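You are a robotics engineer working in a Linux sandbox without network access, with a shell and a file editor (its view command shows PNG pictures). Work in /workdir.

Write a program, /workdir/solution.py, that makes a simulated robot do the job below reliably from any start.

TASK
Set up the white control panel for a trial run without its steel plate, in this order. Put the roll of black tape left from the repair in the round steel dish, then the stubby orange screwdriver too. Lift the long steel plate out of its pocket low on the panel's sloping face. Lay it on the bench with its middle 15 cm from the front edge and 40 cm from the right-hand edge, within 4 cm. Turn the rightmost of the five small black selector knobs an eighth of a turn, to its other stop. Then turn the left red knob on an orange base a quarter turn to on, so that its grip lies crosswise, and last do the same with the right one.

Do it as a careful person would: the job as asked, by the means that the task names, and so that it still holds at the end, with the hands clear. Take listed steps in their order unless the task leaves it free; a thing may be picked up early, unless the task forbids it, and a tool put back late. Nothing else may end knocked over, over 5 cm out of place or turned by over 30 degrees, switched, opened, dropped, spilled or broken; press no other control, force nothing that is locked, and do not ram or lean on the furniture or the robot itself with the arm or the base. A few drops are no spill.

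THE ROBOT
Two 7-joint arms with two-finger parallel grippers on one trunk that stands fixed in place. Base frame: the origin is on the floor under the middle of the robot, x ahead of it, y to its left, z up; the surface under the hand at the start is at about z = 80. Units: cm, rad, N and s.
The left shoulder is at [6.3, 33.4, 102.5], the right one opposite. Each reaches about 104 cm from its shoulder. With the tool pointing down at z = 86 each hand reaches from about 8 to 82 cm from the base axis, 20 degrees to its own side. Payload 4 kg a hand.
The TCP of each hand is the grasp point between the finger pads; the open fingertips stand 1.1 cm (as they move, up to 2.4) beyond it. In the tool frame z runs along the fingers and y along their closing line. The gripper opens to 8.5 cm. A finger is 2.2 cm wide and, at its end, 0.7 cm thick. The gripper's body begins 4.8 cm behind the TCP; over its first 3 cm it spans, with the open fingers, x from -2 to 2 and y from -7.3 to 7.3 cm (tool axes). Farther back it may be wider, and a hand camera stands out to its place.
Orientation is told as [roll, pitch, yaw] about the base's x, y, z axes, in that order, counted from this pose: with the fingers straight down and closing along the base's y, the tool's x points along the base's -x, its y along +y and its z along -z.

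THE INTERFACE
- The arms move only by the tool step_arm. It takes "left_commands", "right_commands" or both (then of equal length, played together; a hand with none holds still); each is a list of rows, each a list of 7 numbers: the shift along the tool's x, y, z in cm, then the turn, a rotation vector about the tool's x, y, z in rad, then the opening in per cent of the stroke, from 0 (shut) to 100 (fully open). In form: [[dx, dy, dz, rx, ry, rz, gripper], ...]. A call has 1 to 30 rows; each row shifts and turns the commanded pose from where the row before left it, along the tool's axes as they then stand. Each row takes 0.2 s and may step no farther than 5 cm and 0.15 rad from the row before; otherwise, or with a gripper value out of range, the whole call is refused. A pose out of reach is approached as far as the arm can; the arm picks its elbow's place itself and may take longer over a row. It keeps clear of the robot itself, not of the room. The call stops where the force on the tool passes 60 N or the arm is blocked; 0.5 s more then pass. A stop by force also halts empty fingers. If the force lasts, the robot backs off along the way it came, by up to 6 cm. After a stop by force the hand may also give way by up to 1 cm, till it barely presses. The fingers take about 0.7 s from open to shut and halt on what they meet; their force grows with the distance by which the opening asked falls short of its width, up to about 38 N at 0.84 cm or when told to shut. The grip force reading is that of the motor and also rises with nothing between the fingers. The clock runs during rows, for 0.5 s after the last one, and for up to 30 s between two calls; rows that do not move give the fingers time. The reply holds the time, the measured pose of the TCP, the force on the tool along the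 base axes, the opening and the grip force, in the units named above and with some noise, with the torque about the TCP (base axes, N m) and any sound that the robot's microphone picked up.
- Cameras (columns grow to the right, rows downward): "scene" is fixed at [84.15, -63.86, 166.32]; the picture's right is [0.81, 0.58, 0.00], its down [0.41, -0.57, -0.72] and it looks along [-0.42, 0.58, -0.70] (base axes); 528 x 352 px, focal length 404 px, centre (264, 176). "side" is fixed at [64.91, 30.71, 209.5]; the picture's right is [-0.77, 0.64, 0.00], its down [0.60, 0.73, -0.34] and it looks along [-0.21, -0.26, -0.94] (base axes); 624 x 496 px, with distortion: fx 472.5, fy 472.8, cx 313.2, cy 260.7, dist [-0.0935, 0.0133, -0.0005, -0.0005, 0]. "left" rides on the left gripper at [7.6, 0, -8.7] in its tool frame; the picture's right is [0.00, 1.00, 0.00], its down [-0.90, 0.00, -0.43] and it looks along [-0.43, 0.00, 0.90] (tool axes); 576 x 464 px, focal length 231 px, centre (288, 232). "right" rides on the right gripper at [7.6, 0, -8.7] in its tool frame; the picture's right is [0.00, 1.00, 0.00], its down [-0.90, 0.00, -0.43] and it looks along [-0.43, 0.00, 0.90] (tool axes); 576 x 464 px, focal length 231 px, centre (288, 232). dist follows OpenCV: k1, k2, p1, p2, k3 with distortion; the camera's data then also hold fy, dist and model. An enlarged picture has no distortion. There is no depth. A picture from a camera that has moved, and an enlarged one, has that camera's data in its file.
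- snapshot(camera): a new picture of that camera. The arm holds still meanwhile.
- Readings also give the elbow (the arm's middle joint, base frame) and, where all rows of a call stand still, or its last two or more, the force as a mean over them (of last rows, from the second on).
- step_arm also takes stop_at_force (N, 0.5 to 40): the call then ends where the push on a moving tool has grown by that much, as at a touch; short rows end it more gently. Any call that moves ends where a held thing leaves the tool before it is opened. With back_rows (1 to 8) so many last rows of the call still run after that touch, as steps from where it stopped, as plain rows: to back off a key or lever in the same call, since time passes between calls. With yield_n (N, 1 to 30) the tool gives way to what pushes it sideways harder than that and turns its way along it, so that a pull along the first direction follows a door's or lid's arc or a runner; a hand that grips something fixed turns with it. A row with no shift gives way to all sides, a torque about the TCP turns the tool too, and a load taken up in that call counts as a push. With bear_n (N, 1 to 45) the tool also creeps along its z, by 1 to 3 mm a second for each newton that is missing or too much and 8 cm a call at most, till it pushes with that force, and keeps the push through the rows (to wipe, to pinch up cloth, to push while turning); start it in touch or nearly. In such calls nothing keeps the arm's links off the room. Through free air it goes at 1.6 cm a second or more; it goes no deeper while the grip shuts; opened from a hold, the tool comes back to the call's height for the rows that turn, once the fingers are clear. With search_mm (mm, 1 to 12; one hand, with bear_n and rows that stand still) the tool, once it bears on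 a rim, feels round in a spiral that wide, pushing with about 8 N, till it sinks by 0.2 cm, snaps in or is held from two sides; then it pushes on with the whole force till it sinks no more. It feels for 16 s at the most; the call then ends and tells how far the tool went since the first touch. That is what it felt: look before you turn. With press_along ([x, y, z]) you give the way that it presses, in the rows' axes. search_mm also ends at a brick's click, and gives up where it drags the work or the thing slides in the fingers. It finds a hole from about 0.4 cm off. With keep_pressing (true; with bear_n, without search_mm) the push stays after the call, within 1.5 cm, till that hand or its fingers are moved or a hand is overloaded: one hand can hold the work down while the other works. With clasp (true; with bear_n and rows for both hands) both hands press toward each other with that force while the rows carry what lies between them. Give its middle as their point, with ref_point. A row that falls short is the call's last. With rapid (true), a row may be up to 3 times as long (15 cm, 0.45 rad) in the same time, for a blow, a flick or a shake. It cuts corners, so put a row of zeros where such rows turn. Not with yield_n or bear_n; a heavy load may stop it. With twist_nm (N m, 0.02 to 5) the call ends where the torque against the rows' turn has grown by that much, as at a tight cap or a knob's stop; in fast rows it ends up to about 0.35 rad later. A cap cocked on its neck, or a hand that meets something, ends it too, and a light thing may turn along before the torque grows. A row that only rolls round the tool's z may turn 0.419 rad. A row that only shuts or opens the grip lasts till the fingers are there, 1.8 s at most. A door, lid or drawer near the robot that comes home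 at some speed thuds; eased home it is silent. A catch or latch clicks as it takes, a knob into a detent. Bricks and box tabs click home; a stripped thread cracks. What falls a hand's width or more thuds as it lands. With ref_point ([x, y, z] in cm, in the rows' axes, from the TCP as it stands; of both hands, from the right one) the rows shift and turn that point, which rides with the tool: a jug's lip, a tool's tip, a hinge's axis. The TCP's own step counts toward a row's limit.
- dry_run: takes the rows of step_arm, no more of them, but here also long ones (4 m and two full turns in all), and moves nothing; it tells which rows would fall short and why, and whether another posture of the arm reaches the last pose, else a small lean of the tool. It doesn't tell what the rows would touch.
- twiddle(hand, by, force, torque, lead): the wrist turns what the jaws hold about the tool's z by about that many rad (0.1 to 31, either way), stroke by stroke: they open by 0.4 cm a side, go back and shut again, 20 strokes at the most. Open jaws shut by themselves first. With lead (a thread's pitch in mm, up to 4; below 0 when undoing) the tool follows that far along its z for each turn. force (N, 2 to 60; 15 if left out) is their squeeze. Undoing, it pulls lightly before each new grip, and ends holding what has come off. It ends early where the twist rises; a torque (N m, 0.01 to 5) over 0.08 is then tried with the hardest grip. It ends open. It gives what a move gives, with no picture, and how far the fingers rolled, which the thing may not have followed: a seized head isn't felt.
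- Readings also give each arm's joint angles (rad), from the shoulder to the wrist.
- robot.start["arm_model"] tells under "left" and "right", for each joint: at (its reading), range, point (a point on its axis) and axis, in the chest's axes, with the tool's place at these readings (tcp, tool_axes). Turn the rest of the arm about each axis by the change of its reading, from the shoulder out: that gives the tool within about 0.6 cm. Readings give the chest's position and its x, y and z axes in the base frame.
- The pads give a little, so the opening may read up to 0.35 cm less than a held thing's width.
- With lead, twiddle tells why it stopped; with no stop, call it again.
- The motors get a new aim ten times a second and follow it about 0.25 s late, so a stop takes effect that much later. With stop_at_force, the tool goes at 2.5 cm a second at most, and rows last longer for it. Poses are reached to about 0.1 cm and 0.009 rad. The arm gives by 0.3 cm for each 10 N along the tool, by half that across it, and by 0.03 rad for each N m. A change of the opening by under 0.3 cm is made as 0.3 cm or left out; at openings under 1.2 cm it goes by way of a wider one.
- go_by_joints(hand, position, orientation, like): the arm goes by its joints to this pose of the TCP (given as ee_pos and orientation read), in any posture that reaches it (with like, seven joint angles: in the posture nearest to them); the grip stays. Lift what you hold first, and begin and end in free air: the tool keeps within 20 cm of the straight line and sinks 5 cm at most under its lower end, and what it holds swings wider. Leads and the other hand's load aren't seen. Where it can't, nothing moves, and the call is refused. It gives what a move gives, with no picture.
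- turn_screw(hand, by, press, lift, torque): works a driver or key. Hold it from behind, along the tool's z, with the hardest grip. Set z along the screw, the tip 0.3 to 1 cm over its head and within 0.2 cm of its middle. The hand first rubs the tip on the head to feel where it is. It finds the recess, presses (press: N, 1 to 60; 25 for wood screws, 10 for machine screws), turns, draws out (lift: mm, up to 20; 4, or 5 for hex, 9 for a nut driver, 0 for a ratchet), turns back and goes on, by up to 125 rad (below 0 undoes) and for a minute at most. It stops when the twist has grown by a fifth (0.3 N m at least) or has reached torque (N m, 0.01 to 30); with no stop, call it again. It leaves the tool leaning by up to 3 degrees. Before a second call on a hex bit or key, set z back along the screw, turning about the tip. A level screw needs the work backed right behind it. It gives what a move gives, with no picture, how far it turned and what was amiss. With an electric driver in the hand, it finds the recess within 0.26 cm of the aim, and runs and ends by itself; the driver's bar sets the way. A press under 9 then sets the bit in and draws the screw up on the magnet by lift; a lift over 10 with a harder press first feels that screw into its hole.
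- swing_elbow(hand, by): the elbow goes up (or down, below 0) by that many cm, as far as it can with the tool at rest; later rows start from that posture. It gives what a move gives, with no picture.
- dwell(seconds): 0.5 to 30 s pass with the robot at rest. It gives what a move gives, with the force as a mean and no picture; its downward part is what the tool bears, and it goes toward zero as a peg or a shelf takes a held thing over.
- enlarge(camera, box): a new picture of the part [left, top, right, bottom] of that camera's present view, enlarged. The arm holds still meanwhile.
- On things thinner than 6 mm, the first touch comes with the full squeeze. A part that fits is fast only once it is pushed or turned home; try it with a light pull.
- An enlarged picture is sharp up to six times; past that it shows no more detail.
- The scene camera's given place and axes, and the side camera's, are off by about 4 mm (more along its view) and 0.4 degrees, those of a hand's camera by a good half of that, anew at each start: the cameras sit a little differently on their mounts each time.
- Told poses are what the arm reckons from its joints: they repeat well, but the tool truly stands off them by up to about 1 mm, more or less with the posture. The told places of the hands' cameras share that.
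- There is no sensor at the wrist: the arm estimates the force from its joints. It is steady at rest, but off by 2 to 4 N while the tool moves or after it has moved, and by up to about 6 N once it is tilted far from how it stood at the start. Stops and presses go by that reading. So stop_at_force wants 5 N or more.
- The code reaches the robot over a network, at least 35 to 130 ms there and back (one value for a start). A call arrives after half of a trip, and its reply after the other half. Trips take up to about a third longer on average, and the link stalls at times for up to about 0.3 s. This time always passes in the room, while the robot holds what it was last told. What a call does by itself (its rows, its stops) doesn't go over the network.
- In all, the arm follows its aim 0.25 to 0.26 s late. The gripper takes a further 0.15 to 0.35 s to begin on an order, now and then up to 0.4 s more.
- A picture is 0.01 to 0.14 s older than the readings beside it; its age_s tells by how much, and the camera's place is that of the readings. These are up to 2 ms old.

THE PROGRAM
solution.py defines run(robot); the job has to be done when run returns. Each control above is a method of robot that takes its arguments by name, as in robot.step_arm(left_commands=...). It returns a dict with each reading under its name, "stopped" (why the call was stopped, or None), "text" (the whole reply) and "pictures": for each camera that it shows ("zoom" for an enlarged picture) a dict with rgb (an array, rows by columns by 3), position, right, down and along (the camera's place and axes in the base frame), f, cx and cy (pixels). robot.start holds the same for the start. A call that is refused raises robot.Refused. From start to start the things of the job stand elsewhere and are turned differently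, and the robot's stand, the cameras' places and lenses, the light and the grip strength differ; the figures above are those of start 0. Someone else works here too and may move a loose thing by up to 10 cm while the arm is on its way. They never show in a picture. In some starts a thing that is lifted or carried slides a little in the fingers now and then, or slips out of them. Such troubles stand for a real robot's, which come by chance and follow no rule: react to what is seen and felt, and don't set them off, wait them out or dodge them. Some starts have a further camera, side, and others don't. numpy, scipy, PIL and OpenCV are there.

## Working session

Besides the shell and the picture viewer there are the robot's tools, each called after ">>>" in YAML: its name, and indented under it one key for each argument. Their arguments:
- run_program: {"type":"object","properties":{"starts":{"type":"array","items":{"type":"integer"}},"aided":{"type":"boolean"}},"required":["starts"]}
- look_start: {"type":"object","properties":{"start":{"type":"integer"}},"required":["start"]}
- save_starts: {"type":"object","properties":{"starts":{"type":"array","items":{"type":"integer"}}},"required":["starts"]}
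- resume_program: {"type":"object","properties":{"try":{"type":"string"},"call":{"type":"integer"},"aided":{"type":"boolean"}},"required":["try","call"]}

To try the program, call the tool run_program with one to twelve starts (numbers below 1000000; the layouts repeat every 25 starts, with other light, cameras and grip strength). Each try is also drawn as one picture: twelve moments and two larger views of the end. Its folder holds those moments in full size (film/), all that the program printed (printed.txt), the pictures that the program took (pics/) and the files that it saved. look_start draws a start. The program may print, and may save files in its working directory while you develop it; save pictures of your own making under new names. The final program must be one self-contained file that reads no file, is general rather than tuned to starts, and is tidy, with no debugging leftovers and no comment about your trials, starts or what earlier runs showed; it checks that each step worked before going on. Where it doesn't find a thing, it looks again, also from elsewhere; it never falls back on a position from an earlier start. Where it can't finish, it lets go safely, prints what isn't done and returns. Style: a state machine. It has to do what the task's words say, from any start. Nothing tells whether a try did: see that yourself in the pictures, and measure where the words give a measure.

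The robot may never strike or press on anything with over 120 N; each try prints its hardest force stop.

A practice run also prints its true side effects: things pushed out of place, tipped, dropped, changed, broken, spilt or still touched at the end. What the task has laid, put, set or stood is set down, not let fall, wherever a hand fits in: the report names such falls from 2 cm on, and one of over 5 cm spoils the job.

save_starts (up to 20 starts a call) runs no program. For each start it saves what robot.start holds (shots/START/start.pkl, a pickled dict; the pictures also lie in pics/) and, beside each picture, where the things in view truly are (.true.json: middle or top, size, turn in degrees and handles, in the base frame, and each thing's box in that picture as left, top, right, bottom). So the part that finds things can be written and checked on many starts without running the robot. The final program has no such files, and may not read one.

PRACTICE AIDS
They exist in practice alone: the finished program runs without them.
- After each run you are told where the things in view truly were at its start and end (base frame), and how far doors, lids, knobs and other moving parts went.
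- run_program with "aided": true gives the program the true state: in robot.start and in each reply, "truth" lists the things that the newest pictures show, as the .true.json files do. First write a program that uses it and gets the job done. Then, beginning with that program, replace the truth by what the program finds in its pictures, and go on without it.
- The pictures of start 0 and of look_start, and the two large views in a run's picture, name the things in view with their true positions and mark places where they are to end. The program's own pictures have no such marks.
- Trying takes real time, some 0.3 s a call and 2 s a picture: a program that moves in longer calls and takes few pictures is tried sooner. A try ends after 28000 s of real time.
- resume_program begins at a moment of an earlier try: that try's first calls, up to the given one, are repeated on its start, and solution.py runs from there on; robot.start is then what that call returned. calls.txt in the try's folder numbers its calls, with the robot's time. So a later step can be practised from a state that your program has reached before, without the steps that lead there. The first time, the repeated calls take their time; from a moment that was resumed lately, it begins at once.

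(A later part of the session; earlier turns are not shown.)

>>> run_program:
  starts: [12,13,14,15,16,17,18,19,20,21,22,23]

```text
start 12: the program ran to its end; ended at 187 s after 124 calls; force stops 0; side effects: none; picture: runs/011_start12/film.png
truly, at the start (base frame, cm): insulating tape middle [30.2, 25.3, 80.9], turned -92.0 degrees; steel parts dish middle [33.4, -14.7, 82.1], turned 147.0 degrees; stubby screwdriver middle [42.0, 5.3, 81.6], turned -70.0 degrees; steel armature plate middle [73.6, -5.1, 92.0], turned -90.0 degrees; bench front strip top [37.0, 22.0, 80.0], turned -90.0 degrees; fifth selector knob middle [85.0, -13.2, 105.3], turned to 0.0 degrees (shut 0.0, open 45.0); left isolator knob middle [79.0, -4.3, 100.6], turned to 0.0 degrees (shut 0.0, open 90.0); right isolator knob middle [79.1, -12.6, 100.6], turned to 0.0 degrees (shut 0.0, open 90.0)
truly, at the end (base frame, cm): insulating tape middle [36.4, -15.3, 82.3], turned -106.0 degrees; steel parts dish middle [33.4, -14.7, 82.1], turned 147.0 degrees; stubby screwdriver middle [31.8, -14.5, 83.0], turned -72.0 degrees; steel armature plate middle [38.8, 6.2, 80.5], turned -89.0 degrees; bench front strip top [37.0, 22.0, 80.0], turned -90.0 degrees; fifth selector knob middle [85.0, -13.2, 105.3], turned to 45.0 degrees (shut 0.0, open 45.0); left isolator knob middle [79.0, -4.3, 100.5], turned to 90.0 degrees (shut 0.0, open 90.0); right isolator knob middle [79.1, -12.6, 100.6], turned to 90.0 degrees (shut 0.0, open 90.0); bolt middle [32.0, 84.0, 80.9], turned -20.0 degrees; wing nut middle [40.0, 83.5, 81.0], turned -40.0 degrees; nut middle [46.0, 82.0, 80.4], turned -80.0 degrees; sponge middle [55.0, 75.0, 81.6]; mains lead plug middle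 [58.3, 65.0, 82.5], turned -90.0 degrees
truly, parts that move: fifth selector knob turns from 0 (shut) to 45 (open) degrees: 0 at the start, 0 to 45 on the way, 45 at the end; left isolator knob turns from 0 (shut) to 90 (open) degrees: 0 at the start, 0 to 90 on the way, 90 at the end; right isolator knob turns from 0 (shut) to 90 (open) degrees: 0 at the start, 0 to 90 on the way, 90 at the end; bench socket knob turns from -45 (shut) to 45 (open) degrees: 45 at the start, 45 to 45 on the way, 45 at the end; second selector knob turns from 0 (shut) to 45 (open) degrees: 0 at the start, 0 to 0 on the way, 0 at the end; third selector knob turns from 0 (shut) to 45 (open) degrees: 0 at the start, 0 to 0 on the way, 0 at the end; first selector knob turns from 0 (shut) to 45 (open) degrees: 0 at the start, 0 to 0 on the way, 0 at the end; fourth selector knob turns from 0 (shut) to 45 (open) degrees: 0 at the start, 0 to 0 on the way, 0 at the end
The job is done.

start 13: the program ran to its end; ended at 205 s after 135 calls; force stops 0; side effects: none; picture: runs/011_start13/film.png
truly, at the start (base frame, cm): insulating tape middle [39.7, 31.9, 80.9], turned -132.0 degrees; steel parts dish middle [26.4, -20.5, 82.1], turned 89.0 degrees; stubby screwdriver middle [32.0, 22.1, 81.6], turned 29.0 degrees; steel armature plate middle [68.6, -0.1, 92.0], turned -90.0 degrees; bench front strip top [32.0, 27.0, 80.0], turned -90.0 degrees; fifth selector knob middle [80.0, -8.2, 105.3], turned to 0.0 degrees (shut 0.0, open 45.0); left isolator knob middle [74.0, 0.7, 100.6], turned to 0.0 degrees (shut 0.0, open 90.0); right isolator knob middle [74.1, -7.6, 100.6], turned to 0.0 degrees (shut 0.0, open 90.0); mains lead middle [51.9, 26.6,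 80.5]
truly, at the end (base frame, cm): insulating tape middle [28.9, -22.2, 82.3], turned -143.0 degrees; steel parts dish middle [26.4, -20.5, 82.1], turned 89.0 degrees; stubby screwdriver middle [25.4, -18.9, 83.0], turned 21.0 degrees; steel armature plate middle [33.5, 11.1, 80.5], turned -90.0 degrees; bench front strip top [32.0, 27.0, 80.0], turned -90.0 degrees; fifth selector knob middle [80.0, -8.2, 105.3], turned to 45.0 degrees (shut 0.0, open 45.0); left isolator knob middle [74.0, 0.7, 100.5], turned to 90.0 degrees (shut 0.0, open 90.0); right isolator knob middle [74.1, -7.6, 100.6], turned to 90.0 degrees (shut 0.0, open 90.0); bolt middle [27.0, 89.0, 80.9], turned -20.0 degrees; wing nut middle [35.0, 88.5, 81.0], turned -40.0 degrees; mains lead plug middle [53.3, 70.0, 82.5], turned -90.0 degrees; nut middle [41.0, 87.0, 80.4], turned -80.0 degrees; sponge middle [50.0, 80.0, 81.6]; bench socket knob middle [57.0, 62.5, 83.2], turned to 45.0 degrees (shut -45.0, open 45.0); mains lead connector middle [47.8, 39.4, 81.0], turned 0.0 degrees
truly, parts that move: fifth selector knob turns from 0 (shut) to 45 (open) degrees: 0 at the start, -0.2 to 45 on the way, 45 at the end; left isolator knob turns from 0 (shut) to 90 (open) degrees: 0 at the start, 0 to 90 on the way, 90 at the end; right isolator knob turns from 0 (shut) to 90 (open) degrees: 0 at the start, 0 to 90 on the way, 90 at the end; bench socket knob turns from -45 (shut) to 45 (open) degrees: 45 at the start, 45 to 45 on the way, 45 at the end; fuse test button slides from 0 (shut) to 4 (open) mm: -0 at the start, -0 to -0 on the way, -0 at the end; fourth selector knob turns from 0 (shut) to 45 (open) degrees: 0 at the start, 0 to 0 on the way, 0 at the end; third selector knob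 turns from 0 (shut) to 45 (open) degrees: 0 at the start, 0 to 0 on the way, 0 at the end; second selector knob turns from 0 (shut) to 45 (open) degrees: 0 at the start, 0 to 0 on the way, 0 at the end
The job is done.

start 14: the program ran to its end; ended at 210 s after 138 calls; force stops 0; side effects: none; picture: runs/011_start14/film.png
truly, at the start (base frame, cm): insulating tape middle [33.2, 7.3, 80.9], turned -26.0 degrees; steel parts dish middle [27.5, -25.7, 82.1], turned 53.0 degrees; stubby screwdriver middle [35.5, -9.6, 81.6], turned -148.0 degrees; steel armature plate middle [63.6, -15.1, 92.0], turned -90.0 degrees; bench front strip top [27.0, 12.0, 80.0], turned -90.0 degrees; fifth selector knob middle [75.0, -23.2, 105.3], turned to 0.0 degrees (shut 0.0, open 45.0); left isolator knob middle [69.0, -14.3, 100.6], turned to 0.0 degrees (shut 0.0, open 90.0); right isolator knob middle [69.1, -22.6, 100.6], turned to 0.0 degrees (shut 0.0, open 90.0); first selector knob middle [75.0, 3.6, 105.3], turned to 0.0 degrees (shut 0.0, open 45.0); mains lead middle [46.9, 11.6, 80.5]; second selector knob middle [75.0, -3.1, 105.3], turned to 0.0 degrees (shut 0.0, open 45.0); mains lead connector middle [42.8, 24.4, 81.0], turned 0.0 degrees; third selector knob middle [75.0, -9.8, 105.3], turned to 0.0 degrees (shut 0.0, open 45.0); first breaker switch middle [80.2, 4.4, 109.5], turned to -0.0 degrees (shut 0.0, open 76.0); second breaker switch middle [80.2, 2.6, 109.5], turned to -0.0 degrees (shut 0.0, open 76.0); third breaker switch middle [80.2, 0.8, 109.5], turned to -0.0 degrees (shut 0.0, open 76.0)
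truly, at the end (base frame, cm): insulating tape middle [24.9, -24.6, 82.3], turned -15.0 degrees; steel parts dish middle [27.5, -25.7, 82.1], turned 53.0 degrees; stubby screwdriver middle [28.9, -26.9, 83.0], turned -139.0 degrees; steel armature plate middle [29.2, -4.2, 80.5], turned -90.0 degrees; bench front strip top [27.0, 12.0, 80.0], turned -90.0 degrees; fifth selector knob middle [75.0, -23.2, 105.3], turned to 45.0 degrees (shut 0.0, open 45.0); left isolator knob middle [69.0, -14.3, 100.5], turned to 90.0 degrees (shut 0.0, open 90.0); right isolator knob middle [69.1, -22.6, 100.6], turned to 90.0 degrees (shut 0.0, open 90.0); bolt middle [22.0, 74.0, 80.9], turned -20.0 degrees; wing nut middle [30.0, 73.5, 81.0], turned -40.0 degrees; nut middle [36.0, 72.0, 80.4], turned -80.0 degrees; sponge middle [45.0, 65.0, 81.6]; mains lead plug middle [48.3, 55.0, 82.5], turned -90.0 degrees; cartridge fuse middle [51.0, 71.0, 81.1], turned 0.0 degrees; cartridge fuse middle [51.0, 74.2, 81.1], turned 0.0 degrees; duster cloth middle [27.2, 91.8, 80.1], its own corners [[15.4, 102.5, 80.1], [16.4, 80.7, 80.2], [38.3, 81.6, 80.2], [37.4, 103.3, 80.1]], 100% lying open
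truly, parts that move: fifth selector knob turns from 0 (shut) to 45 (open) degrees: 0 at the start, -0.1 to 45 on the way, 45 at the end; left isolator knob turns from 0 (shut) to 90 (open) degrees: 0 at the start, 0 to 90 on the way, 90 at the end; right isolator knob turns from 0 (shut) to 90 (open) degrees: 0 at the start, 0 to 90 on the way, 90 at the end; first selector knob turns from 0 (shut) to 45 (open) degrees: 0 at the start, 0 to 0 on the way, 0 at the end; second selector knob turns from 0 (shut) to 45 (open) degrees: 0 at the start, 0 to 0 on the way, 0 at the end; third selector knob turns from 0 (shut) to 45 (open) degrees: 0 at the start, 0 to 0 on the way, 0 at the end; first breaker switch turns from 0 (shut) to 76 (open) degrees: -0 at the start, -0 to -0 on the way, -0 at the end; second breaker switch turns from 0 (shut) to 76 (open) degrees: -0 at the start, -0 to -0 on the way, -0 at the end
The job is done.

start 15: the program ran to its end; ended at 226 s after 156 calls; force stops 0; side effects: tape tipped; picture: runs/011_start15/film.png
truly, at the start (base frame, cm): insulating tape middle [28.4, 17.8, 80.9], turned 11.0 degrees; steel parts dish middle [35.2, -25.6, 82.1], turned -67.0 degrees; stubby screwdriver middle [39.8, -0.3, 81.6], turned -63.0 degrees; steel armature plate middle [73.6, -15.1, 92.0], turned -90.0 degrees; bench front strip top [37.0, 12.0, 80.0], turned -90.0 degrees; fifth selector knob middle [85.0, -23.2, 105.3], turned to 0.0 degrees (shut 0.0, open 45.0); left isolator knob middle [79.0, -14.3, 100.6], turned to 0.0 degrees (shut 0.0, open 90.0); right isolator knob middle [79.1, -22.6, 100.6], turned to 0.0 degrees (shut 0.0, open 90.0)
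truly, at the end (base frame, cm): insulating tape middle [37.7, -26.7, 82.3], turned 43.0 degrees; steel parts dish middle [35.1, -25.6, 82.1], turned -66.0 degrees; stubby screwdriver middle [33.3, -25.2, 83.0], turned -77.0 degrees; steel armature plate middle [38.5, -4.3, 80.5], turned -89.0 degrees; bench front strip top [37.0, 12.0, 80.0], turned -90.0 degrees; fifth selector knob middle [85.0, -23.2, 105.3], turned to 45.0 degrees (shut 0.0, open 45.0); left isolator knob middle [79.0, -14.3, 100.5], turned to 90.0 degrees (shut 0.0, open 90.0); right isolator knob middle [79.1, -22.6, 100.6], turned to 90.0 degrees (shut 0.0, open 90.0); bolt middle [32.0, 74.0, 80.9], turned -20.0 degrees; wing nut middle [40.0, 73.5, 81.0], turned -40.0 degrees; nut middle [46.0, 72.0, 80.4], turned -80.0 degrees; sponge middle [55.0, 65.0, 81.6]; duster cloth middle [37.2, 91.8, 80.1], its own corners [[25.4, 102.5, 80.1], [26.4, 80.7, 80.2], [48.4, 81.6, 80.2], [47.4, 103.3, 80.1]], 100% lying open; mains lead plug middle [58.3, 55.0, 82.5], turned -90.0 degrees; mains lead middle [56.9, 11.6, 80.5]
truly, parts that move: fifth selector knob turns from 0 (shut) to 45 (open) degrees: 0 at the start, 0 to 45 on the way, 45 at the end; left isolator knob turns from 0 (shut) to 90 (open) degrees: 0 at the start, 0 to 90 on the way, 90 at the end; right isolator knob turns from 0 (shut) to 90 (open) degrees: 0 at the start, 0 to 90 on the way, 90 at the end; bench socket knob turns from -45 (shut) to 45 (open) degrees: 45 at the start, 45 to 45 on the way, 45 at the end; supply changeover knob turns from -45 (shut) to 45 (open) degrees: -45 at the start, -45 to -45 on the way, -45 at the end; second selector knob turns from 0 (shut) to 45 (open) degrees: 0 at the start, 0 to 0 on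 the way, 0 at the end; fourth selector knob turns from 0 (shut) to 45 (open) degrees: 0 at the start, 0 to 0 on the way, 0 at the end; third selector knob turns from 0 (shut) to 45 (open) degrees: 0 at the start, 0 to 0 on the way, 0 at the end
          setback: the right arm was stopped in row 5 (right hand): the held thing left the tool; the commanded pose is now the measured one
          setback: the right arm was stopped in row 4 (right hand): the held thing left the tool; the commanded pose is now the measured one
          setback: the tape has slipped out of the fingers
The job is done.

start 16: the program ran to its end; ended at 207 s after 138 calls; force stops 0; side effects: none; picture: runs/011_start16/film.png
truly, at the start (base frame, cm): insulating tape middle [28.1, 16.6, 80.9], turned 133.0 degrees; steel parts dish middle [26.0, -28.2, 82.1], turned -91.0 degrees; stubby screwdriver middle [37.2, 6.7, 81.6], turned 70.0 degrees; steel armature plate middle [68.6, -15.1, 92.0], turned -90.0 degrees; bench front strip top [32.0, 12.0, 80.0], turned -90.0 degrees; fifth selector knob middle [80.0, -23.2, 105.3], turned to 0.0 degrees (shut 0.0, open 45.0); left isolator knob middle [74.0, -14.3, 100.6], turned to 0.0 degrees (shut 0.0, open 90.0); right isolator knob middle [74.1, -22.6, 100.6], turned to 0.0 degrees (shut 0.0, open 90.0); first selector knob middle [80.0, 3.6, 105.3], turned to 0.0 degrees (shut 0.0, open 45.0); second selector knob middle [80.0, -3.1, 105.3], turned to 0.0 degrees (shut 0.0, open 45.0); third selector knob middle [80.0, -9.8, 105.3], turned to 0.0 degrees (shut 0.0, open 45.0); mains lead middle [51.9, 11.6, 80.5]; second breaker switch middle [85.2, 2.6, 109.5], turned to -0.0 degrees (shut 0.0, open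 76.0); third breaker switch middle [85.2, 0.8, 109.5], turned to -0.0 degrees (shut 0.0, open 76.0); fourth breaker switch middle [85.2, -1.0, 109.5], turned to -0.0 degrees (shut 0.0, open 76.0); fifth breaker switch middle [85.2, -2.8, 109.5], turned to -0.0 degrees (shut 0.0, open 76.0)
truly, at the end (base frame, cm): insulating tape middle [23.2, -27.1, 82.3], turned 144.0 degrees; steel parts dish middle [26.0, -28.2, 82.1], turned -91.0 degrees; stubby screwdriver middle [27.6, -28.1, 83.0], turned 104.0 degrees; steel armature plate middle [34.0, -4.3, 80.5], turned -90.0 degrees; bench front strip top [32.0, 12.0, 80.0], turned -90.0 degrees; fifth selector knob middle [80.0, -23.2, 105.3], turned to 45.0 degrees (shut 0.0, open 45.0); left isolator knob middle [74.0, -14.3, 100.5], turned to 90.0 degrees (shut 0.0, open 90.0); right isolator knob middle [74.1, -22.6, 100.6], turned to 90.0 degrees (shut 0.0, open 90.0); bolt middle [27.0, 74.0, 80.9], turned -20.0 degrees; wing nut middle [35.0, 73.5, 81.0], turned -40.0 degrees; nut middle [41.0, 72.0, 80.4], turned -80.0 degrees; sponge middle [50.0, 65.0, 81.6]; mains lead plug middle [53.3, 55.0, 82.5], turned -90.0 degrees; duster cloth middle [32.2, 91.8, 80.1], its own corners [[20.4, 102.5, 80.1], [21.4, 80.7, 80.2], [43.4, 81.6, 80.2], [42.4, 103.3, 80.1]], 100% lying open; cartridge fuse middle [56.0, 71.0, 81.1], turned 0.0 degrees; cartridge fuse middle [56.0, 74.2, 81.1], turned 0.0 degrees
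truly, parts that move: fifth selector knob turns from 0 (shut) to 45 (open) degrees: 0 at the start, 0 to 45 on the way, 45 at the end; left isolator knob turns from 0 (shut) to 90 (open) degrees: 0 at the start, 0 to 90 on the way, 90 at the end; right isolator knob turns from 0 (shut) to 90 (open) degrees: 0 at the start, 0 to 90 on the way, 90 at the end; first selector knob turns from 0 (shut) to 45 (open) degrees: 0 at the start, 0 to 0 on the way, 0 at the end; second selector knob turns from 0 (shut) to 45 (open) degrees: 0 at the start, 0 to 0 on the way, 0 at the end; third selector knob turns from 0 (shut) to 45 (open) degrees: 0 at the start, 0 to 0 on the way, 0 at the end; second breaker switch turns from 0 (shut) to 76 (open) degrees: -0 at the start, -0 to -0 on the way, -0 at the end; third breaker switch turns from 0 (shut) to 76 (open) degrees: -0 at the start, -0 to -0 on the way, -0 at the end
The job is done.

start 17: the program ran to its end; ended at 244 s after 158 calls; force stops 0; side effects: none; picture: runs/011_start17/film.png
truly, at the start (base frame, cm): insulating tape middle [20.6, 8.0, 80.9], turned -21.0 degrees; steel parts dish middle [26.2, -34.7, 82.1], turned 7.0 degrees; stubby screwdriver middle [32.7, 3.4, 81.6], turned 144.0 degrees; steel armature plate middle [63.6, -15.1, 92.0], turned -90.0 degrees; bench front strip top [27.0, 12.0, 80.0], turned -90.0 degrees; fifth selector knob middle [75.0, -23.2, 105.3], turned to 0.0 degrees (shut 0.0, open 45.0); left isolator knob middle [69.0, -14.3, 100.6], turned to 0.0 degrees (shut 0.0, open 90.0); right isolator knob middle [69.1, -22.6, 100.6], turned to 0.0 degrees (shut 0.0, open 90.0); first selector knob middle [75.0, 3.6, 105.3], turned to 0.0 degrees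 (shut 0.0, open 45.0); second selector knob middle [75.0, -3.1, 105.3], turned to 0.0 degrees (shut 0.0, open 45.0); mains lead middle [46.9, 11.6, 80.5]; third selector knob middle [75.0, -9.8, 105.3], turned to 0.0 degrees (shut 0.0, open 45.0); first breaker switch middle [80.2, 4.4, 109.5], turned to -0.0 degrees (shut 0.0, open 76.0)
truly, at the end (base frame, cm): insulating tape middle [27.6, -37.4, 82.3], turned -49.0 degrees; steel parts dish middle [26.2, -34.7, 82.1], turned 7.0 degrees; stubby screwdriver middle [24.6, -34.2, 83.0], turned -110.0 degrees; steel armature plate middle [29.4, -4.0, 80.5], turned -89.0 degrees; bench front strip top [27.0, 12.0, 80.0], turned -90.0 degrees; fifth selector knob middle [75.0, -23.2, 105.3], turned to 45.0 degrees (shut 0.0, open 45.0); left isolator knob middle [69.0, -14.3, 100.5], turned to 90.0 degrees (shut 0.0, open 90.0); right isolator knob middle [69.1, -22.6, 100.6], turned to 90.0 degrees (shut 0.0, open 90.0); bolt middle [22.0, 74.0, 80.9], turned -20.0 degrees; wing nut middle [30.0, 73.5, 81.0], turned -40.0 degrees; nut middle [36.0, 72.0, 80.4], turned -80.0 degrees; sponge middle [45.0, 65.0, 81.6]; mains lead plug middle [48.3, 55.0, 82.5], turned -90.0 degrees; cartridge fuse middle [51.0, 71.0, 81.1], turned 0.0 degrees; duster cloth middle [27.2, 91.8, 80.1], its own corners [[15.4, 102.5, 80.1], [16.4, 80.7, 80.2], [38.4, 81.6, 80.2], [37.4, 103.3, 80.1]], 100% lying open; cartridge fuse middle [51.0, 74.2, 81.1], turned 0.0 degrees
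truly, parts that move: fifth selector knob turns from 0 (shut) to 45 (open) degrees: 0 at the start, -0.2 to 45 on the way, 45 at the end; left isolator knob turns from 0 (shut) to 90 (open) degrees: 0 at the start, 0 to 90 on the way, 90 at the end; right isolator knob turns from 0 (shut) to 90 (open) degrees: 0 at the start, 0 to 90 on the way, 90 at the end; first selector knob turns from 0 (shut) to 45 (open) degrees: 0 at the start, 0 to 0 on the way, 0 at the end; second selector knob turns from 0 (shut) to 45 (open) degrees: 0 at the start, 0 to 0 on the way, 0 at the end; third selector knob turns from 0 (shut) to 45 (open) degrees: 0 at the start, 0 to 0 on the way, 0 at the end; first breaker switch turns from 0 (shut) to 76 (open) degrees: -0 at the start, -0 to -0 on the way, -0 at the end; supply changeover knob turns from -45 (shut) to 45 (open) degrees: -45 at the start, -45 to -45 on the way, -45 at the end
          setback: the right arm finds no way there
          setback: the fingers are 0.0 cm apart, not on the tape
The job is done.

start 18: the program ran to its end; ended at 211 s after 142 calls; force stops 0; side effects: none; picture: runs/011_start18/film.png
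truly, at the start (base frame, cm): insulating tape middle [30.2, 19.5, 80.9], turned 137.0 degrees; steel parts dish middle [35.6, -33.3, 82.1], turned 7.0 degrees; stubby screwdriver middle [36.6, -0.4, 81.6], turned -140.0 degrees; steel armature plate middle [68.6, -20.1, 92.0], turned -90.0 degrees; bench front strip top [32.0, 7.0, 80.0], turned -90.0 degrees; fifth selector knob middle [80.0, -28.2, 105.3], turned to 0.0 degrees (shut 0.0, open 45.0); left isolator knob middle [74.0, -19.3, 100.6], turned to 0.0 degrees (shut 0.0, open 90.0); right isolator knob middle [74.1, -27.6, 100.6], turned to 0.0 degrees (shut 0.0, open 90.0)
truly, at the end (base frame, cm): insulating tape middle [37.3, -35.7, 82.3], turned 116.0 degrees; steel parts dish middle [35.6, -33.3, 82.1], turned 7.0 degrees; stubby screwdriver middle [33.7, -32.5, 83.0], turned -111.0 degrees; steel armature plate middle [33.5, -8.8, 80.5], turned -90.0 degrees; bench front strip top [32.0, 7.0, 80.0], turned -90.0 degrees; fifth selector knob middle [80.0, -28.2, 105.3], turned to 45.0 degrees (shut 0.0, open 45.0); left isolator knob middle [74.0, -19.3, 100.5], turned to 90.0 degrees (shut 0.0, open 90.0); right isolator knob middle [74.1, -27.6, 100.6], turned to 90.0 degrees (shut 0.0, open 90.0); bolt middle [27.0, 69.0, 80.9], turned -20.0 degrees; wing nut middle [35.0, 68.5, 81.0], turned -40.0 degrees; nut middle [41.0, 67.0, 80.4], turned -80.0 degrees; duster cloth middle [32.2, 86.8, 80.1], its own corners [[20.4, 97.5, 80.1], [21.4, 75.7, 80.2], [43.4, 76.6, 80.2], [42.4, 98.3, 80.1]], 100% lying open; sponge middle [50.0, 60.0, 81.6]; supply changeover knob middle [76.0, -37.1, 90.5], turned to -45.0 degrees (shut -45.0, open 45.0); mains lead plug middle [53.3, 50.0, 82.5],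 turned -90.0 degrees; mains lead middle [51.9, 6.6, 80.5]
truly, parts that move: fifth selector knob turns from 0 (shut) to 45 (open) degrees: 0 at the start, 0 to 45 on the way, 45 at the end; left isolator knob turns from 0 (shut) to 90 (open) degrees: 0 at the start, 0 to 90 on the way, 90 at the end; right isolator knob turns from 0 (shut) to 90 (open) degrees: 0 at the start, 0 to 90 on the way, 90 at the end; first selector knob turns from 0 (shut) to 45 (open) degrees: 0 at the start, 0 to 0 on the way, 0 at the end; bench socket knob turns from -45 (shut) to 45 (open) degrees: 45 at the start, 45 to 45 on the way, 45 at the end; supply changeover knob turns from -45 (shut) to 45 (open) degrees: -45 at the start, -45 to -45 on the way, -45 at the end; fourth selector knob turns from 0 (shut) to 45 (open) degrees: 0 at the start, 0 to 0 on the way, 0 at the end; third selector knob turns from 0 (shut) to 45 (open) degrees: 0 at the start, 0 to 0 on the way, 0 at the end
          setback: the fingers are 0.0 cm apart, not on the screwdriver
The job is done.

start 19: the program ran to its end; ended at 186 s after 127 calls; force stops 0; side effects: none; picture: runs/011_start19/film.png
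truly, at the start (base frame, cm): insulating tape middle [31.5, 14.9, 80.9], turned 24.0 degrees; steel parts dish middle [29.8, -21.3, 82.1], turned 53.0 degrees; stubby screwdriver middle [38.9, 1.8, 81.6], turned -67.0 degrees; steel armature plate middle [68.6, -0.1, 92.0], turned -90.0 degrees; bench front strip top [32.0, 27.0, 80.0], turned -90.0 degrees; fifth selector knob middle [80.0, -8.2, 105.3], turned to 0.0 degrees (shut 0.0, open 45.0); left isolator knob middle [74.0, 0.7, 100.6], turned to 0.0 degrees (shut 0.0, open 90.0); right isolator knob middle [74.1, -7.6, 100.6], turned to 0.0 degrees (shut 0.0, open 90.0)
truly, at the end (base frame, cm): insulating tape middle [27.2, -20.3, 82.3], turned 34.0 degrees; steel parts dish middle [29.8, -21.3, 82.1], turned 53.0 degrees; stubby screwdriver middle [31.3, -22.8, 83.0], turned -140.0 degrees; steel armature plate middle [33.3, 10.9, 80.5], turned -90.0 degrees; bench front strip top [32.0, 27.0, 80.0], turned -90.0 degrees; fifth selector knob middle [80.0, -8.2, 105.3], turned to 45.0 degrees (shut 0.0, open 45.0); left isolator knob middle [74.0, 0.7, 100.5], turned to 90.0 degrees (shut 0.0, open 90.0); right isolator knob middle [74.1, -7.6, 100.6], turned to 90.0 degrees (shut 0.0, open 90.0); bolt middle [27.0, 89.0, 80.9], turned -20.0 degrees; wing nut middle [35.0, 88.5, 81.0], turned -40.0 degrees; mains lead plug middle [53.3, 70.0, 82.5], turned -90.0 degrees; nut middle [41.0, 87.0, 80.4], turned -80.0 degrees; sponge middle [50.0, 80.0, 81.6]; bench socket knob middle [57.0, 62.5, 83.2], turned to 45.0 degrees (shut -45.0, open 45.0); mains lead connector middle [47.8, 39.4, 81.0], turned 0.0 degrees
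truly, parts that move: fifth selector knob turns from 0 (shut) to 45 (open) degrees: 0 at the start, 0 to 45 on the way, 45 at the end; left isolator knob turns from 0 (shut) to 90 (open) degrees: 0 at the start, 0 to 90 on the way, 90 at the end; right isolator knob turns from 0 (shut) to 90 (open) degrees: 0 at the start, 0 to 90 on the way, 90 at the end; bench socket knob turns from -45 (shut) to 45 (open) degrees: 45 at the start, 45 to 45 on the way, 45 at the end; supply changeover knob turns from -45 (shut) to 45 (open) degrees: -45 at the start, -45 to -45 on the way, -45 at the end; third selector knob turns from 0 (shut) to 45 (open) degrees: 0 at the start, 0 to 0 on the way, 0 at the end; fourth selector knob turns from 0 (shut) to 45 (open) degrees: 0 at the start, 0 to 0 on the way, 0 at the end; second selector knob turns from 0 (shut) to 45 (open) degrees: 0 at the start, 0 to 0 on the way, 0 at the end
The job is done.

start 20: the program ran to its end; ended at 201 s after 129 calls; force stops 0; side effects: none; picture: runs/011_start20/film.png
truly, at the start (base frame, cm): insulating tape middle [17.2, 7.7, 80.9], turned 156.0 degrees; steel parts dish middle [29.1, -27.5, 82.1], turned -18.0 degrees; stubby screwdriver middle [35.9, -0.8, 81.6], turned -153.0 degrees; steel armature plate middle [63.6, -10.1, 92.0], turned -90.0 degrees; bench front strip top [27.0, 17.0, 80.0], turned -90.0 degrees; fifth selector knob middle [75.0, -18.2, 105.3], turned to 0.0 degrees (shut 0.0, open 45.0); left isolator knob middle [69.0, -9.3, 100.6], turned to 0.0 degrees (shut 0.0, open 90.0); right isolator knob middle [69.1, -17.6, 100.6], turned to 0.0 degrees (shut 0.0, open 90.0); first selector knob middle [75.0, 8.6, 105.3], turned to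 0.0 degrees (shut 0.0, open 45.0); mains lead middle [46.9, 16.6, 80.5]; second selector knob middle [75.0, 1.9, 105.3], turned to 0.0 degrees (shut 0.0, open 45.0); third selector knob middle [75.0, -4.8, 105.3], turned to 0.0 degrees (shut 0.0, open 45.0); mains lead connector middle [42.8, 29.4, 81.0], turned 0.0 degrees; first breaker switch middle [80.2, 9.4, 109.5], turned to -0.0 degrees (shut 0.0, open 76.0); second breaker switch middle [80.2, 7.6, 109.5], turned to -0.0 degrees (shut 0.0, open 76.0); third breaker switch middle [80.2, 5.8, 109.5], turned to -0.0 degrees (shut 0.0, open 76.0)
truly, at the end (base frame, cm): insulating tape middle [26.3, -27.6, 82.3], turned 156.0 degrees; steel parts dish middle [29.1, -27.5, 82.1], turned -18.0 degrees; stubby screwdriver middle [31.0, -28.3, 83.0], turned -132.0 degrees; steel armature plate middle [28.8, 1.1, 80.5], turned -89.0 degrees; bench front strip top [27.0, 17.0, 80.0], turned -90.0 degrees; fifth selector knob middle [75.0, -18.2, 105.3], turned to 45.0 degrees (shut 0.0, open 45.0); left isolator knob middle [69.0, -9.3, 100.5], turned to 90.0 degrees (shut 0.0, open 90.0); right isolator knob middle [69.1, -17.6, 100.6], turned to 90.0 degrees (shut 0.0, open 90.0); bolt middle [22.0, 79.0, 80.9], turned -20.0 degrees; wing nut middle [30.0, 78.5, 81.0], turned -40.0 degrees; nut middle [36.0, 77.0, 80.4], turned -80.0 degrees; sponge middle [45.0, 70.0, 81.6]; mains lead plug middle [48.3, 60.0, 82.5], turned -90.0 degrees; bench socket knob middle [52.0, 52.5, 83.2], turned to 45.0 degrees (shut -45.0, open 45.0); cartridge fuse middle [51.0, 76.0, 81.1], turned 0.0 degrees; cartridge fuse middle [51.0, 79.2, 81.1], turned 0.0 degrees
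truly, parts that move: fifth selector knob turns from 0 (shut) to 45 (open) degrees: 0 at the start, 0 to 45 on the way, 45 at the end; left isolator knob turns from 0 (shut) to 90 (open) degrees: 0 at the start, 0 to 90 on the way, 90 at the end; right isolator knob turns from 0 (shut) to 90 (open) degrees: 0 at the start, 0 to 90 on the way, 90 at the end; first selector knob turns from 0 (shut) to 45 (open) degrees: 0 at the start, 0 to 0 on the way, 0 at the end; second selector knob turns from 0 (shut) to 45 (open) degrees: 0 at the start, 0 to 0 on the way, 0 at the end; third selector knob turns from 0 (shut) to 45 (open) degrees: 0 at the start, 0 to 0 on the way, 0 at the end; first breaker switch turns from 0 (shut) to 76 (open) degrees: -0 at the start, -0 to -0 on the way, -0 at the end; second breaker switch turns from 0 (shut) to 76 (open) degrees: -0 at the start, -0 to -0 on the way, -0 at the end
The job is done.

start 21: the program ran to its end; ended at 206 s after 137 calls; force stops 0; side effects: none; picture: runs/011_start21/film.png
truly, at the start (base frame, cm): insulating tape middle [27.2, 19.2, 80.9], turned 76.0 degrees; steel parts dish middle [42.4, -21.5, 82.1], turned 11.0 degrees; stubby screwdriver middle [46.0, 8.4, 81.6], turned 58.0 degrees; steel armature plate middle [73.6, -5.1, 92.0], turned -90.0 degrees; bench front strip top [37.0, 22.0, 80.0], turned -90.0 degrees; fifth selector knob middle [85.0, -13.2, 105.3], turned to 0.0 degrees (shut 0.0, open 45.0); left isolator knob middle [79.0, -4.3, 100.6], turned to 0.0 degrees (shut 0.0, open 90.0); right isolator knob middle [79.1, -12.6, 100.6], turned to 0.0 degrees (shut 0.0, open 90.0)
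truly, at the end (base frame, cm): insulating tape middle [39.6, -20.7, 82.3], turned 72.0 degrees; steel parts dish middle [42.4, -21.5, 82.1], turned 11.0 degrees; stubby screwdriver middle [44.2, -21.7, 83.0], turned 109.0 degrees; steel armature plate middle [39.0, 5.9, 80.5], turned -91.0 degrees; bench front strip top [37.0, 22.0, 80.0], turned -90.0 degrees; fifth selector knob middle [85.0, -13.2, 105.3], turned to 45.0 degrees (shut 0.0, open 45.0); left isolator knob middle [79.0, -4.3, 100.5], turned to 90.0 degrees (shut 0.0, open 90.0); right isolator knob middle [79.1, -12.6, 100.6], turned to 90.0 degrees (shut 0.0, open 90.0); bolt middle [32.0, 84.0, 80.9], turned -20.0 degrees; wing nut middle [40.0, 83.5, 81.0], turned -40.0 degrees; nut middle [46.0, 82.0, 80.4], turned -80.0 degrees; sponge middle [55.0, 75.0, 81.6]; mains lead plug middle [58.3, 65.0, 82.5], turned -90.0 degrees
truly, parts that move: fifth selector knob turns from 0 (shut) to 45 (open) degrees: 0 at the start, 0 to 45 on the way, 45 at the end; left isolator knob turns from 0 (shut) to 90 (open) degrees: 0 at the start, 0 to 90 on the way, 90 at the end; right isolator knob turns from 0 (shut) to 90 (open) degrees: 0 at the start, 0 to 90 on the way, 90 at the end; fourth selector knob turns from 0 (shut) to 45 (open) degrees: 0 at the start, 0 to 0 on the way, 0 at the end; second selector knob turns from 0 (shut) to 45 (open) degrees: 0 at the start, 0 to 0 on the way, 0 at the end; third selector knob turns from 0 (shut) to 45 (open) degrees: 0 at the start, 0 to 0 on the way, 0 at the end; first selector knob turns from 0 (shut) to 45 (open) degrees: 0 at the start, 0 to 0 on the way, 0 at the end; twelfth breaker switch turns from 0 (shut) to 76 (open) degrees: -0 at the start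, -0 to -0 on the way, -0 at the end
          setback: the fingers are 0.0 cm apart, not on the tape
The job is done.

start 22: the program ran to its end; ended at 185 s after 128 calls; force stops 0; side effects: none; picture: runs/011_start22/film.png
truly, at the start (base frame, cm): insulating tape middle [23.3, 10.1, 80.9], turned 170.0 degrees; steel parts dish middle [25.1, -23.1, 82.1], turned -132.0 degrees; stubby screwdriver middle [30.7, -1.4, 81.6], turned 164.0 degrees; steel armature plate middle [63.6, -10.1, 92.0], turned -90.0 degrees; bench front strip top [27.0, 17.0, 80.0], turned -90.0 degrees; fifth selector knob middle [75.0, -18.2, 105.3], turned to 0.0 degrees (shut 0.0, open 45.0); left isolator knob middle [69.0, -9.3, 100.6], turned to 0.0 degrees (shut 0.0, open 90.0); right isolator knob middle [69.1, -17.6, 100.6], turned to 0.0 degrees (shut 0.0, open 90.0); first selector knob middle [75.0, 8.6, 105.3], turned to 0.0 degrees (shut 0.0, open 45.0); second selector knob middle [75.0, 1.9, 105.3], turned to 0.0 degrees (shut 0.0, open 45.0); mains lead middle [46.9, 16.6, 80.5]; third selector knob middle [75.0, -4.8, 105.3], turned to 0.0 degrees (shut 0.0, open 45.0); second breaker switch middle [80.2, 7.6, 109.5], turned to -0.0 degrees (shut 0.0, open 76.0); first breaker switch middle [80.2, 9.4, 109.5], turned to -0.0 degrees (shut 0.0, open 76.0); third breaker switch middle [80.2, 5.8, 109.5], turned to -0.0 degrees (shut 0.0, open 76.0); fourth breaker switch middle [80.2, 4.0, 109.5], turned to -0.0 degrees (shut 0.0, open 76.0)
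truly, at the end (base frame, cm): insulating tape middle [22.3, -23.2, 82.3], turned 170.0 degrees; steel parts dish middle [25.1, -23.1, 82.1], turned -132.0 degrees; stubby screwdriver middle [27.3, -22.7, 83.0], turned -109.0 degrees; steel armature plate middle [28.3, 1.5, 80.5], turned -89.0 degrees; bench front strip top [27.0, 17.0, 80.0], turned -90.0 degrees; fifth selector knob middle [75.0, -18.2, 105.3], turned to 45.0 degrees (shut 0.0, open 45.0); left isolator knob middle [69.0, -9.3, 100.5], turned to 90.0 degrees (shut 0.0, open 90.0); right isolator knob middle [69.1, -17.6, 100.6], turned to 90.0 degrees (shut 0.0, open 90.0); bolt middle [22.0, 79.0, 80.9], turned -20.0 degrees; wing nut middle [30.0, 78.5, 81.0], turned -40.0 degrees; nut middle [36.0, 77.0, 80.4], turned -80.0 degrees; sponge middle [45.0, 70.0, 81.6]; mains lead plug middle [48.3, 60.0, 82.5], turned -90.0 degrees; bench socket knob middle [52.0, 52.5, 83.2], turned to 45.0 degrees (shut -45.0, open 45.0); cartridge fuse middle [51.0, 76.0, 81.1], turned 0.0 degrees; cartridge fuse middle [51.0, 79.2, 81.1], turned 0.0 degrees
truly, parts that move: fifth selector knob turns from 0 (shut) to 45 (open) degrees: 0 at the start, 0 to 45 on the way, 45 at the end; left isolator knob turns from 0 (shut) to 90 (open) degrees: 0 at the start, 0 to 90 on the way, 90 at the end; right isolator knob turns from 0 (shut) to 90 (open) degrees: 0 at the start, 0 to 90 on the way, 90 at the end; first selector knob turns from 0 (shut) to 45 (open) degrees: 0 at the start, 0 to 0 on the way, 0 at the end; second selector knob turns from 0 (shut) to 45 (open) degrees: 0 at the start, 0 to 0 on the way, 0 at the end; third selector knob turns from 0 (shut) to 45 (open) degrees: 0 at the start, 0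 to 0 on the way, 0 at the end; second breaker switch turns from 0 (shut) to 76 (open) degrees: -0 at the start, -0 to -0 on the way, -0 at the end; first breaker switch turns from 0 (shut) to 76 (open) degrees: -0 at the start, -0 to -0 on the way, -0 at the end
The job is done.

start 23: the program ran to its end; ended at 225 s after 147 calls; force stops 0; side effects: none; picture: runs/011_start23/film.png
truly, at the start (base frame, cm): insulating tape middle [25.1, 33.7, 80.9], turned 127.0 degrees; steel parts dish middle [27.2, -20.5, 82.1], turned 93.0 degrees; stubby screwdriver middle [31.7, 20.4, 81.6], turned -158.0 degrees; steel armature plate middle [63.6, -5.1, 92.0], turned -90.0 degrees; bench front strip top [27.0, 22.0, 80.0], turned -90.0 degrees; fifth selector knob middle [75.0, -13.2, 105.3], turned to 0.0 degrees (shut 0.0, open 45.0); left isolator knob middle [69.0, -4.3, 100.6], turned to 0.0 degrees (shut 0.0, open 90.0); right isolator knob middle [69.1, -12.6, 100.6], turned to 0.0 degrees (shut 0.0, open 90.0); mains lead middle [46.9, 21.6, 80.5]; first selector knob middle [75.0, 13.6, 105.3], turned to 0.0 degrees (shut 0.0, open 45.0); fourth selector knob middle [75.0, -6.5, 105.3], turned to 0.0 degrees (shut 0.0, open 45.0); second selector knob middle [75.0, 6.9, 105.3], turned to 0.0 degrees (shut 0.0, open 45.0); third selector knob middle [75.0, 0.2, 105.3], turned to 0.0 degrees (shut 0.0, open 45.0); mains lead connector middle [42.8, 34.4, 81.0], turned 0.0 degrees
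truly, at the end (base frame, cm): insulating tape middle [25.1, -22.8, 82.3], turned 61.0 degrees; steel parts dish middle [27.1, -20.6, 82.1], turned 93.0 degrees; stubby screwdriver middle [27.8, -19.2, 82.8], turned 178.0 degrees; steel armature plate middle [28.6, 6.2, 80.5], turned -89.0 degrees; bench front strip top [27.0, 22.0, 80.0], turned -90.0 degrees; fifth selector knob middle [75.0, -13.2, 105.3], turned to 45.0 degrees (shut 0.0, open 45.0); left isolator knob middle [69.0, -4.3, 100.5], turned to 90.0 degrees (shut 0.0, open 90.0); right isolator knob middle [69.1, -12.6, 100.6], turned to 90.0 degrees (shut 0.0, open 90.0); wing nut middle [30.0, 83.5, 81.0], turned -40.0 degrees; bolt middle [22.0, 84.0, 80.9], turned -20.0 degrees; nut middle [36.0, 82.0, 80.4], turned -80.0 degrees; mains lead plug middle [48.3, 65.0, 82.5], turned -90.0 degrees; sponge middle [45.0, 75.0, 81.6]; bench socket knob middle [52.0, 57.5, 83.2], turned to 45.0 degrees (shut -45.0, open 45.0); cartridge fuse middle [51.0, 81.0, 81.1], turned 0.0 degrees; cartridge fuse middle [51.0, 84.2, 81.1], turned 0.0 degrees
truly, parts that move: fifth selector knob turns from 0 (shut) to 45 (open) degrees: 0 at the start, -0.3 to 45 on the way, 45 at the end; left isolator knob turns from 0 (shut) to 90 (open) degrees: 0 at the start, 0 to 90 on the way, 90 at the end; right isolator knob turns from 0 (shut) to 90 (open) degrees: 0 at the start, 0 to 90 on the way, 90 at the end; first selector knob turns from 0 (shut) to 45 (open) degrees: 0 at the start, 0 to 0 on the way, 0 at the end; fourth selector knob turns from 0 (shut) to 45 (open) degrees: 0 at the start, 0 to 0 on the way, 0 at the end; second selector knob turns from 0 (shut) to 45 (open) degrees: 0 at the start, 0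 to 0 on the way, 0 at the end; third selector knob turns from 0 (shut) to 45 (open) degrees: 0 at the start, 0 to 0 on the way, 0 at the end; bench socket knob turns from -45 (shut) to 45 (open) degrees: 45 at the start, 45 to 45 on the way, 45 at the end
          setback: the left arm was stopped in row 7 (left hand): the held thing left the tool; the commanded pose is now the measured one
The job is done.
```

```bash
cd /workdir; ls runs | tail -15; wc -l dev/p_*.py; cat runs/011_start15/dbg.txt
```

```text
010_start7
010_start8
010_start9
011_start12
011_start13
011_start14
011_start15
011_start16
011_start17
011_start18
011_start19
011_start20
011_start21
011_start22
011_start23
  206 dev/p_arm.py
   43 dev/p_head.py
  601 dev/p_job.py
  488 dev/p_vision.py
 1338 total
   0.0 s  survey
      . drv [np.float64(0.54), np.float64(0.39)]
      . drv [np.float64(0.4), np.float64(0.53), np.float64(0.39), np.float64(0.53)]
   0.0 s  find tape
      . ~ tape ([28.31, 17.71, 80.0], 0.3, 0)
  15.2 s  pick tape
      . ~ tape ([28.38, 17.74, 80.0], 0.37, 0)
  25.9 s  put tape
      . merit [np.float64(3.21), np.float64(3.21), np.float64(3.17), np.float64(3.17)] tilt 0
          setback: the right arm was stopped in row 5 (right hand): the held thing left the tool; the commanded pose is now the measured one
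  32.1 s  find tape
      . ~ tape ([32.31, 13.89, 80.0], 0.4, 0)
  34.0 s  pick tape
      . ~ tape ([32.32, 13.97, 80.0], 0.35, 0)
  45.2 s  put tape
      . merit [np.float64(3.16), np.float64(3.16), np.float64(3.14), np.float64(3.16)] tilt 0
          setback: the right arm was stopped in row 4 (right hand): the held thing left the tool; the commanded pose is now the measured one
  49.8 s  put tape
      . merit [np.float64(3.16), np.float64(3.16), np.float64(3.14), np.float64(3.14)] tilt 0
          setback: the tape has slipped out of the fingers
  58.5 s  find tape
      . ~ tape ([32.69, 2.72, 80.0], 0.4, 0)
  62.1 s  pick tape
      . ~ tape ([32.77, 2.8, 80.0], 0.38, 0)
  73.4 s  put tape
      . merit [np.float64(3.15), np.float64(3.15), np.float64(3.15), np.float64(3.15)] tilt 0
      . ~ dish ([35.12, -25.35, 80.0], 0.69, 0)
      . set down at -0.04 [ 37.68 -26.69  83.72]
  85.9 s  find tape
      . ~ dish ([34.92, -25.37, 80.0], 0.86, 0)
      . ~ tape ([37.62, -26.82, 81.4], 0.33, 0)
  88.3 s  find screwdriver
      . drv [np.float64(0.44), np.float64(0.69), np.float64(0.69), np.float64(0.44)]
      . ~ screwdriver ([38.44, 1.94, 80.0], 0.69, 117)
  91.6 s  pick screwdriver
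      . drv [np.float64(0.71), np.float64(0.46), np.float64(0.46), np.float64(0.71)]
      . ~ screwdriver ([38.43, 2.07, 80.0], 0.71, 115)
 101.9 s  put screwdriver
      . merit [np.float64(1.37), np.float64(1.3), np.float64(1.26), np.float64(1.03)] tilt 0
      . ~ dish ([34.79, -25.37, 80.0], 0.83, 0)
      . ~ dish ([34.83, -25.38, 80.0], 0.83, 0)
      . ~ tape ([37.59, -26.67, 81.4], 0.36, 0)
      . set down at 0.01 [ 32.69 -22.57  84.38]
 115.2 s  find screwdriver
      . ~ dish ([34.92, -25.13, 80.0], 0.84, 0)
      . drv [np.float64(0.44), np.float64(0.61), np.float64(0.61), np.float64(0.45)]
      . ~ screwdriver ([32.41, -22.51, 81.4], 0.61, 102)
 117.4 s  find panel
      . panel 15 [56.5  25.9  18.98] -0.0003 [ 0.1605  0.0029  0.0004 -0.0018  0.0013 -0.    ] 0.026
 131.9 s  find plate
 131.9 s  lift plate
      . ~ pocket ([72.18, -14.95, 93.42], 0.83, 0)
      . face at 0.07
 148.7 s  put plate
      . plate down at 0.02
 164.1 s  find plate
      . ~ plate ([38.45, -4.11, 80.0], 0.96, 90)
 166.0 s  turn selector
      . knob [0.04 0.01 0.  ] 1.5 1.42
      . gap 0.83 click [-0.9, 0.3, -1.1] [-0.15, -0.19, 0.29]
      . knob [ 0.   -0.05  0.  ] 45.0 1.29
 184.7 s  turn left knob
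      . knob [-0.02  0.03 -0.4 ] -0.5 0.67
      . gap 1.33 click [-1.6, -0.6, -1.4] [-0.15, 0.1, 0.77]
      . knob [-0.02 -0.05 -0.4 ] 91.1 0.57
 200.1 s  turn right knob
      . knob [-0.    0.03 -0.4 ] -0.6 0.66
      . gap 1.33 click [-2.4, -0.7, 0.5] [-0.03, -0.19, 0.09]
      . knob [ 0.02 -0.01 -0.4 ] 90.8 0.56
 218.3 s  review
      . ~ plate ([38.58, -3.99, 80.0], 0.95, 91)
      . ~ dish ([35.11, -25.24, 80.0], 0.87, 0)
      . ~ dish ([35.07, -25.25, 80.0], 0.87, 0)
      . ~ tape ([37.76, -26.55, 81.4], 0.34, 0)
      . ~ dish ([35.11, -25.23, 80.0], 0.86, 0)
      . drv [np.float64(0.75), np.float64(0.45), np.float64(0.45), np.float64(0.75)]
      . ~ screwdriver ([32.67, -22.68, 81.4], 0.75, 104)
The job is done.
```

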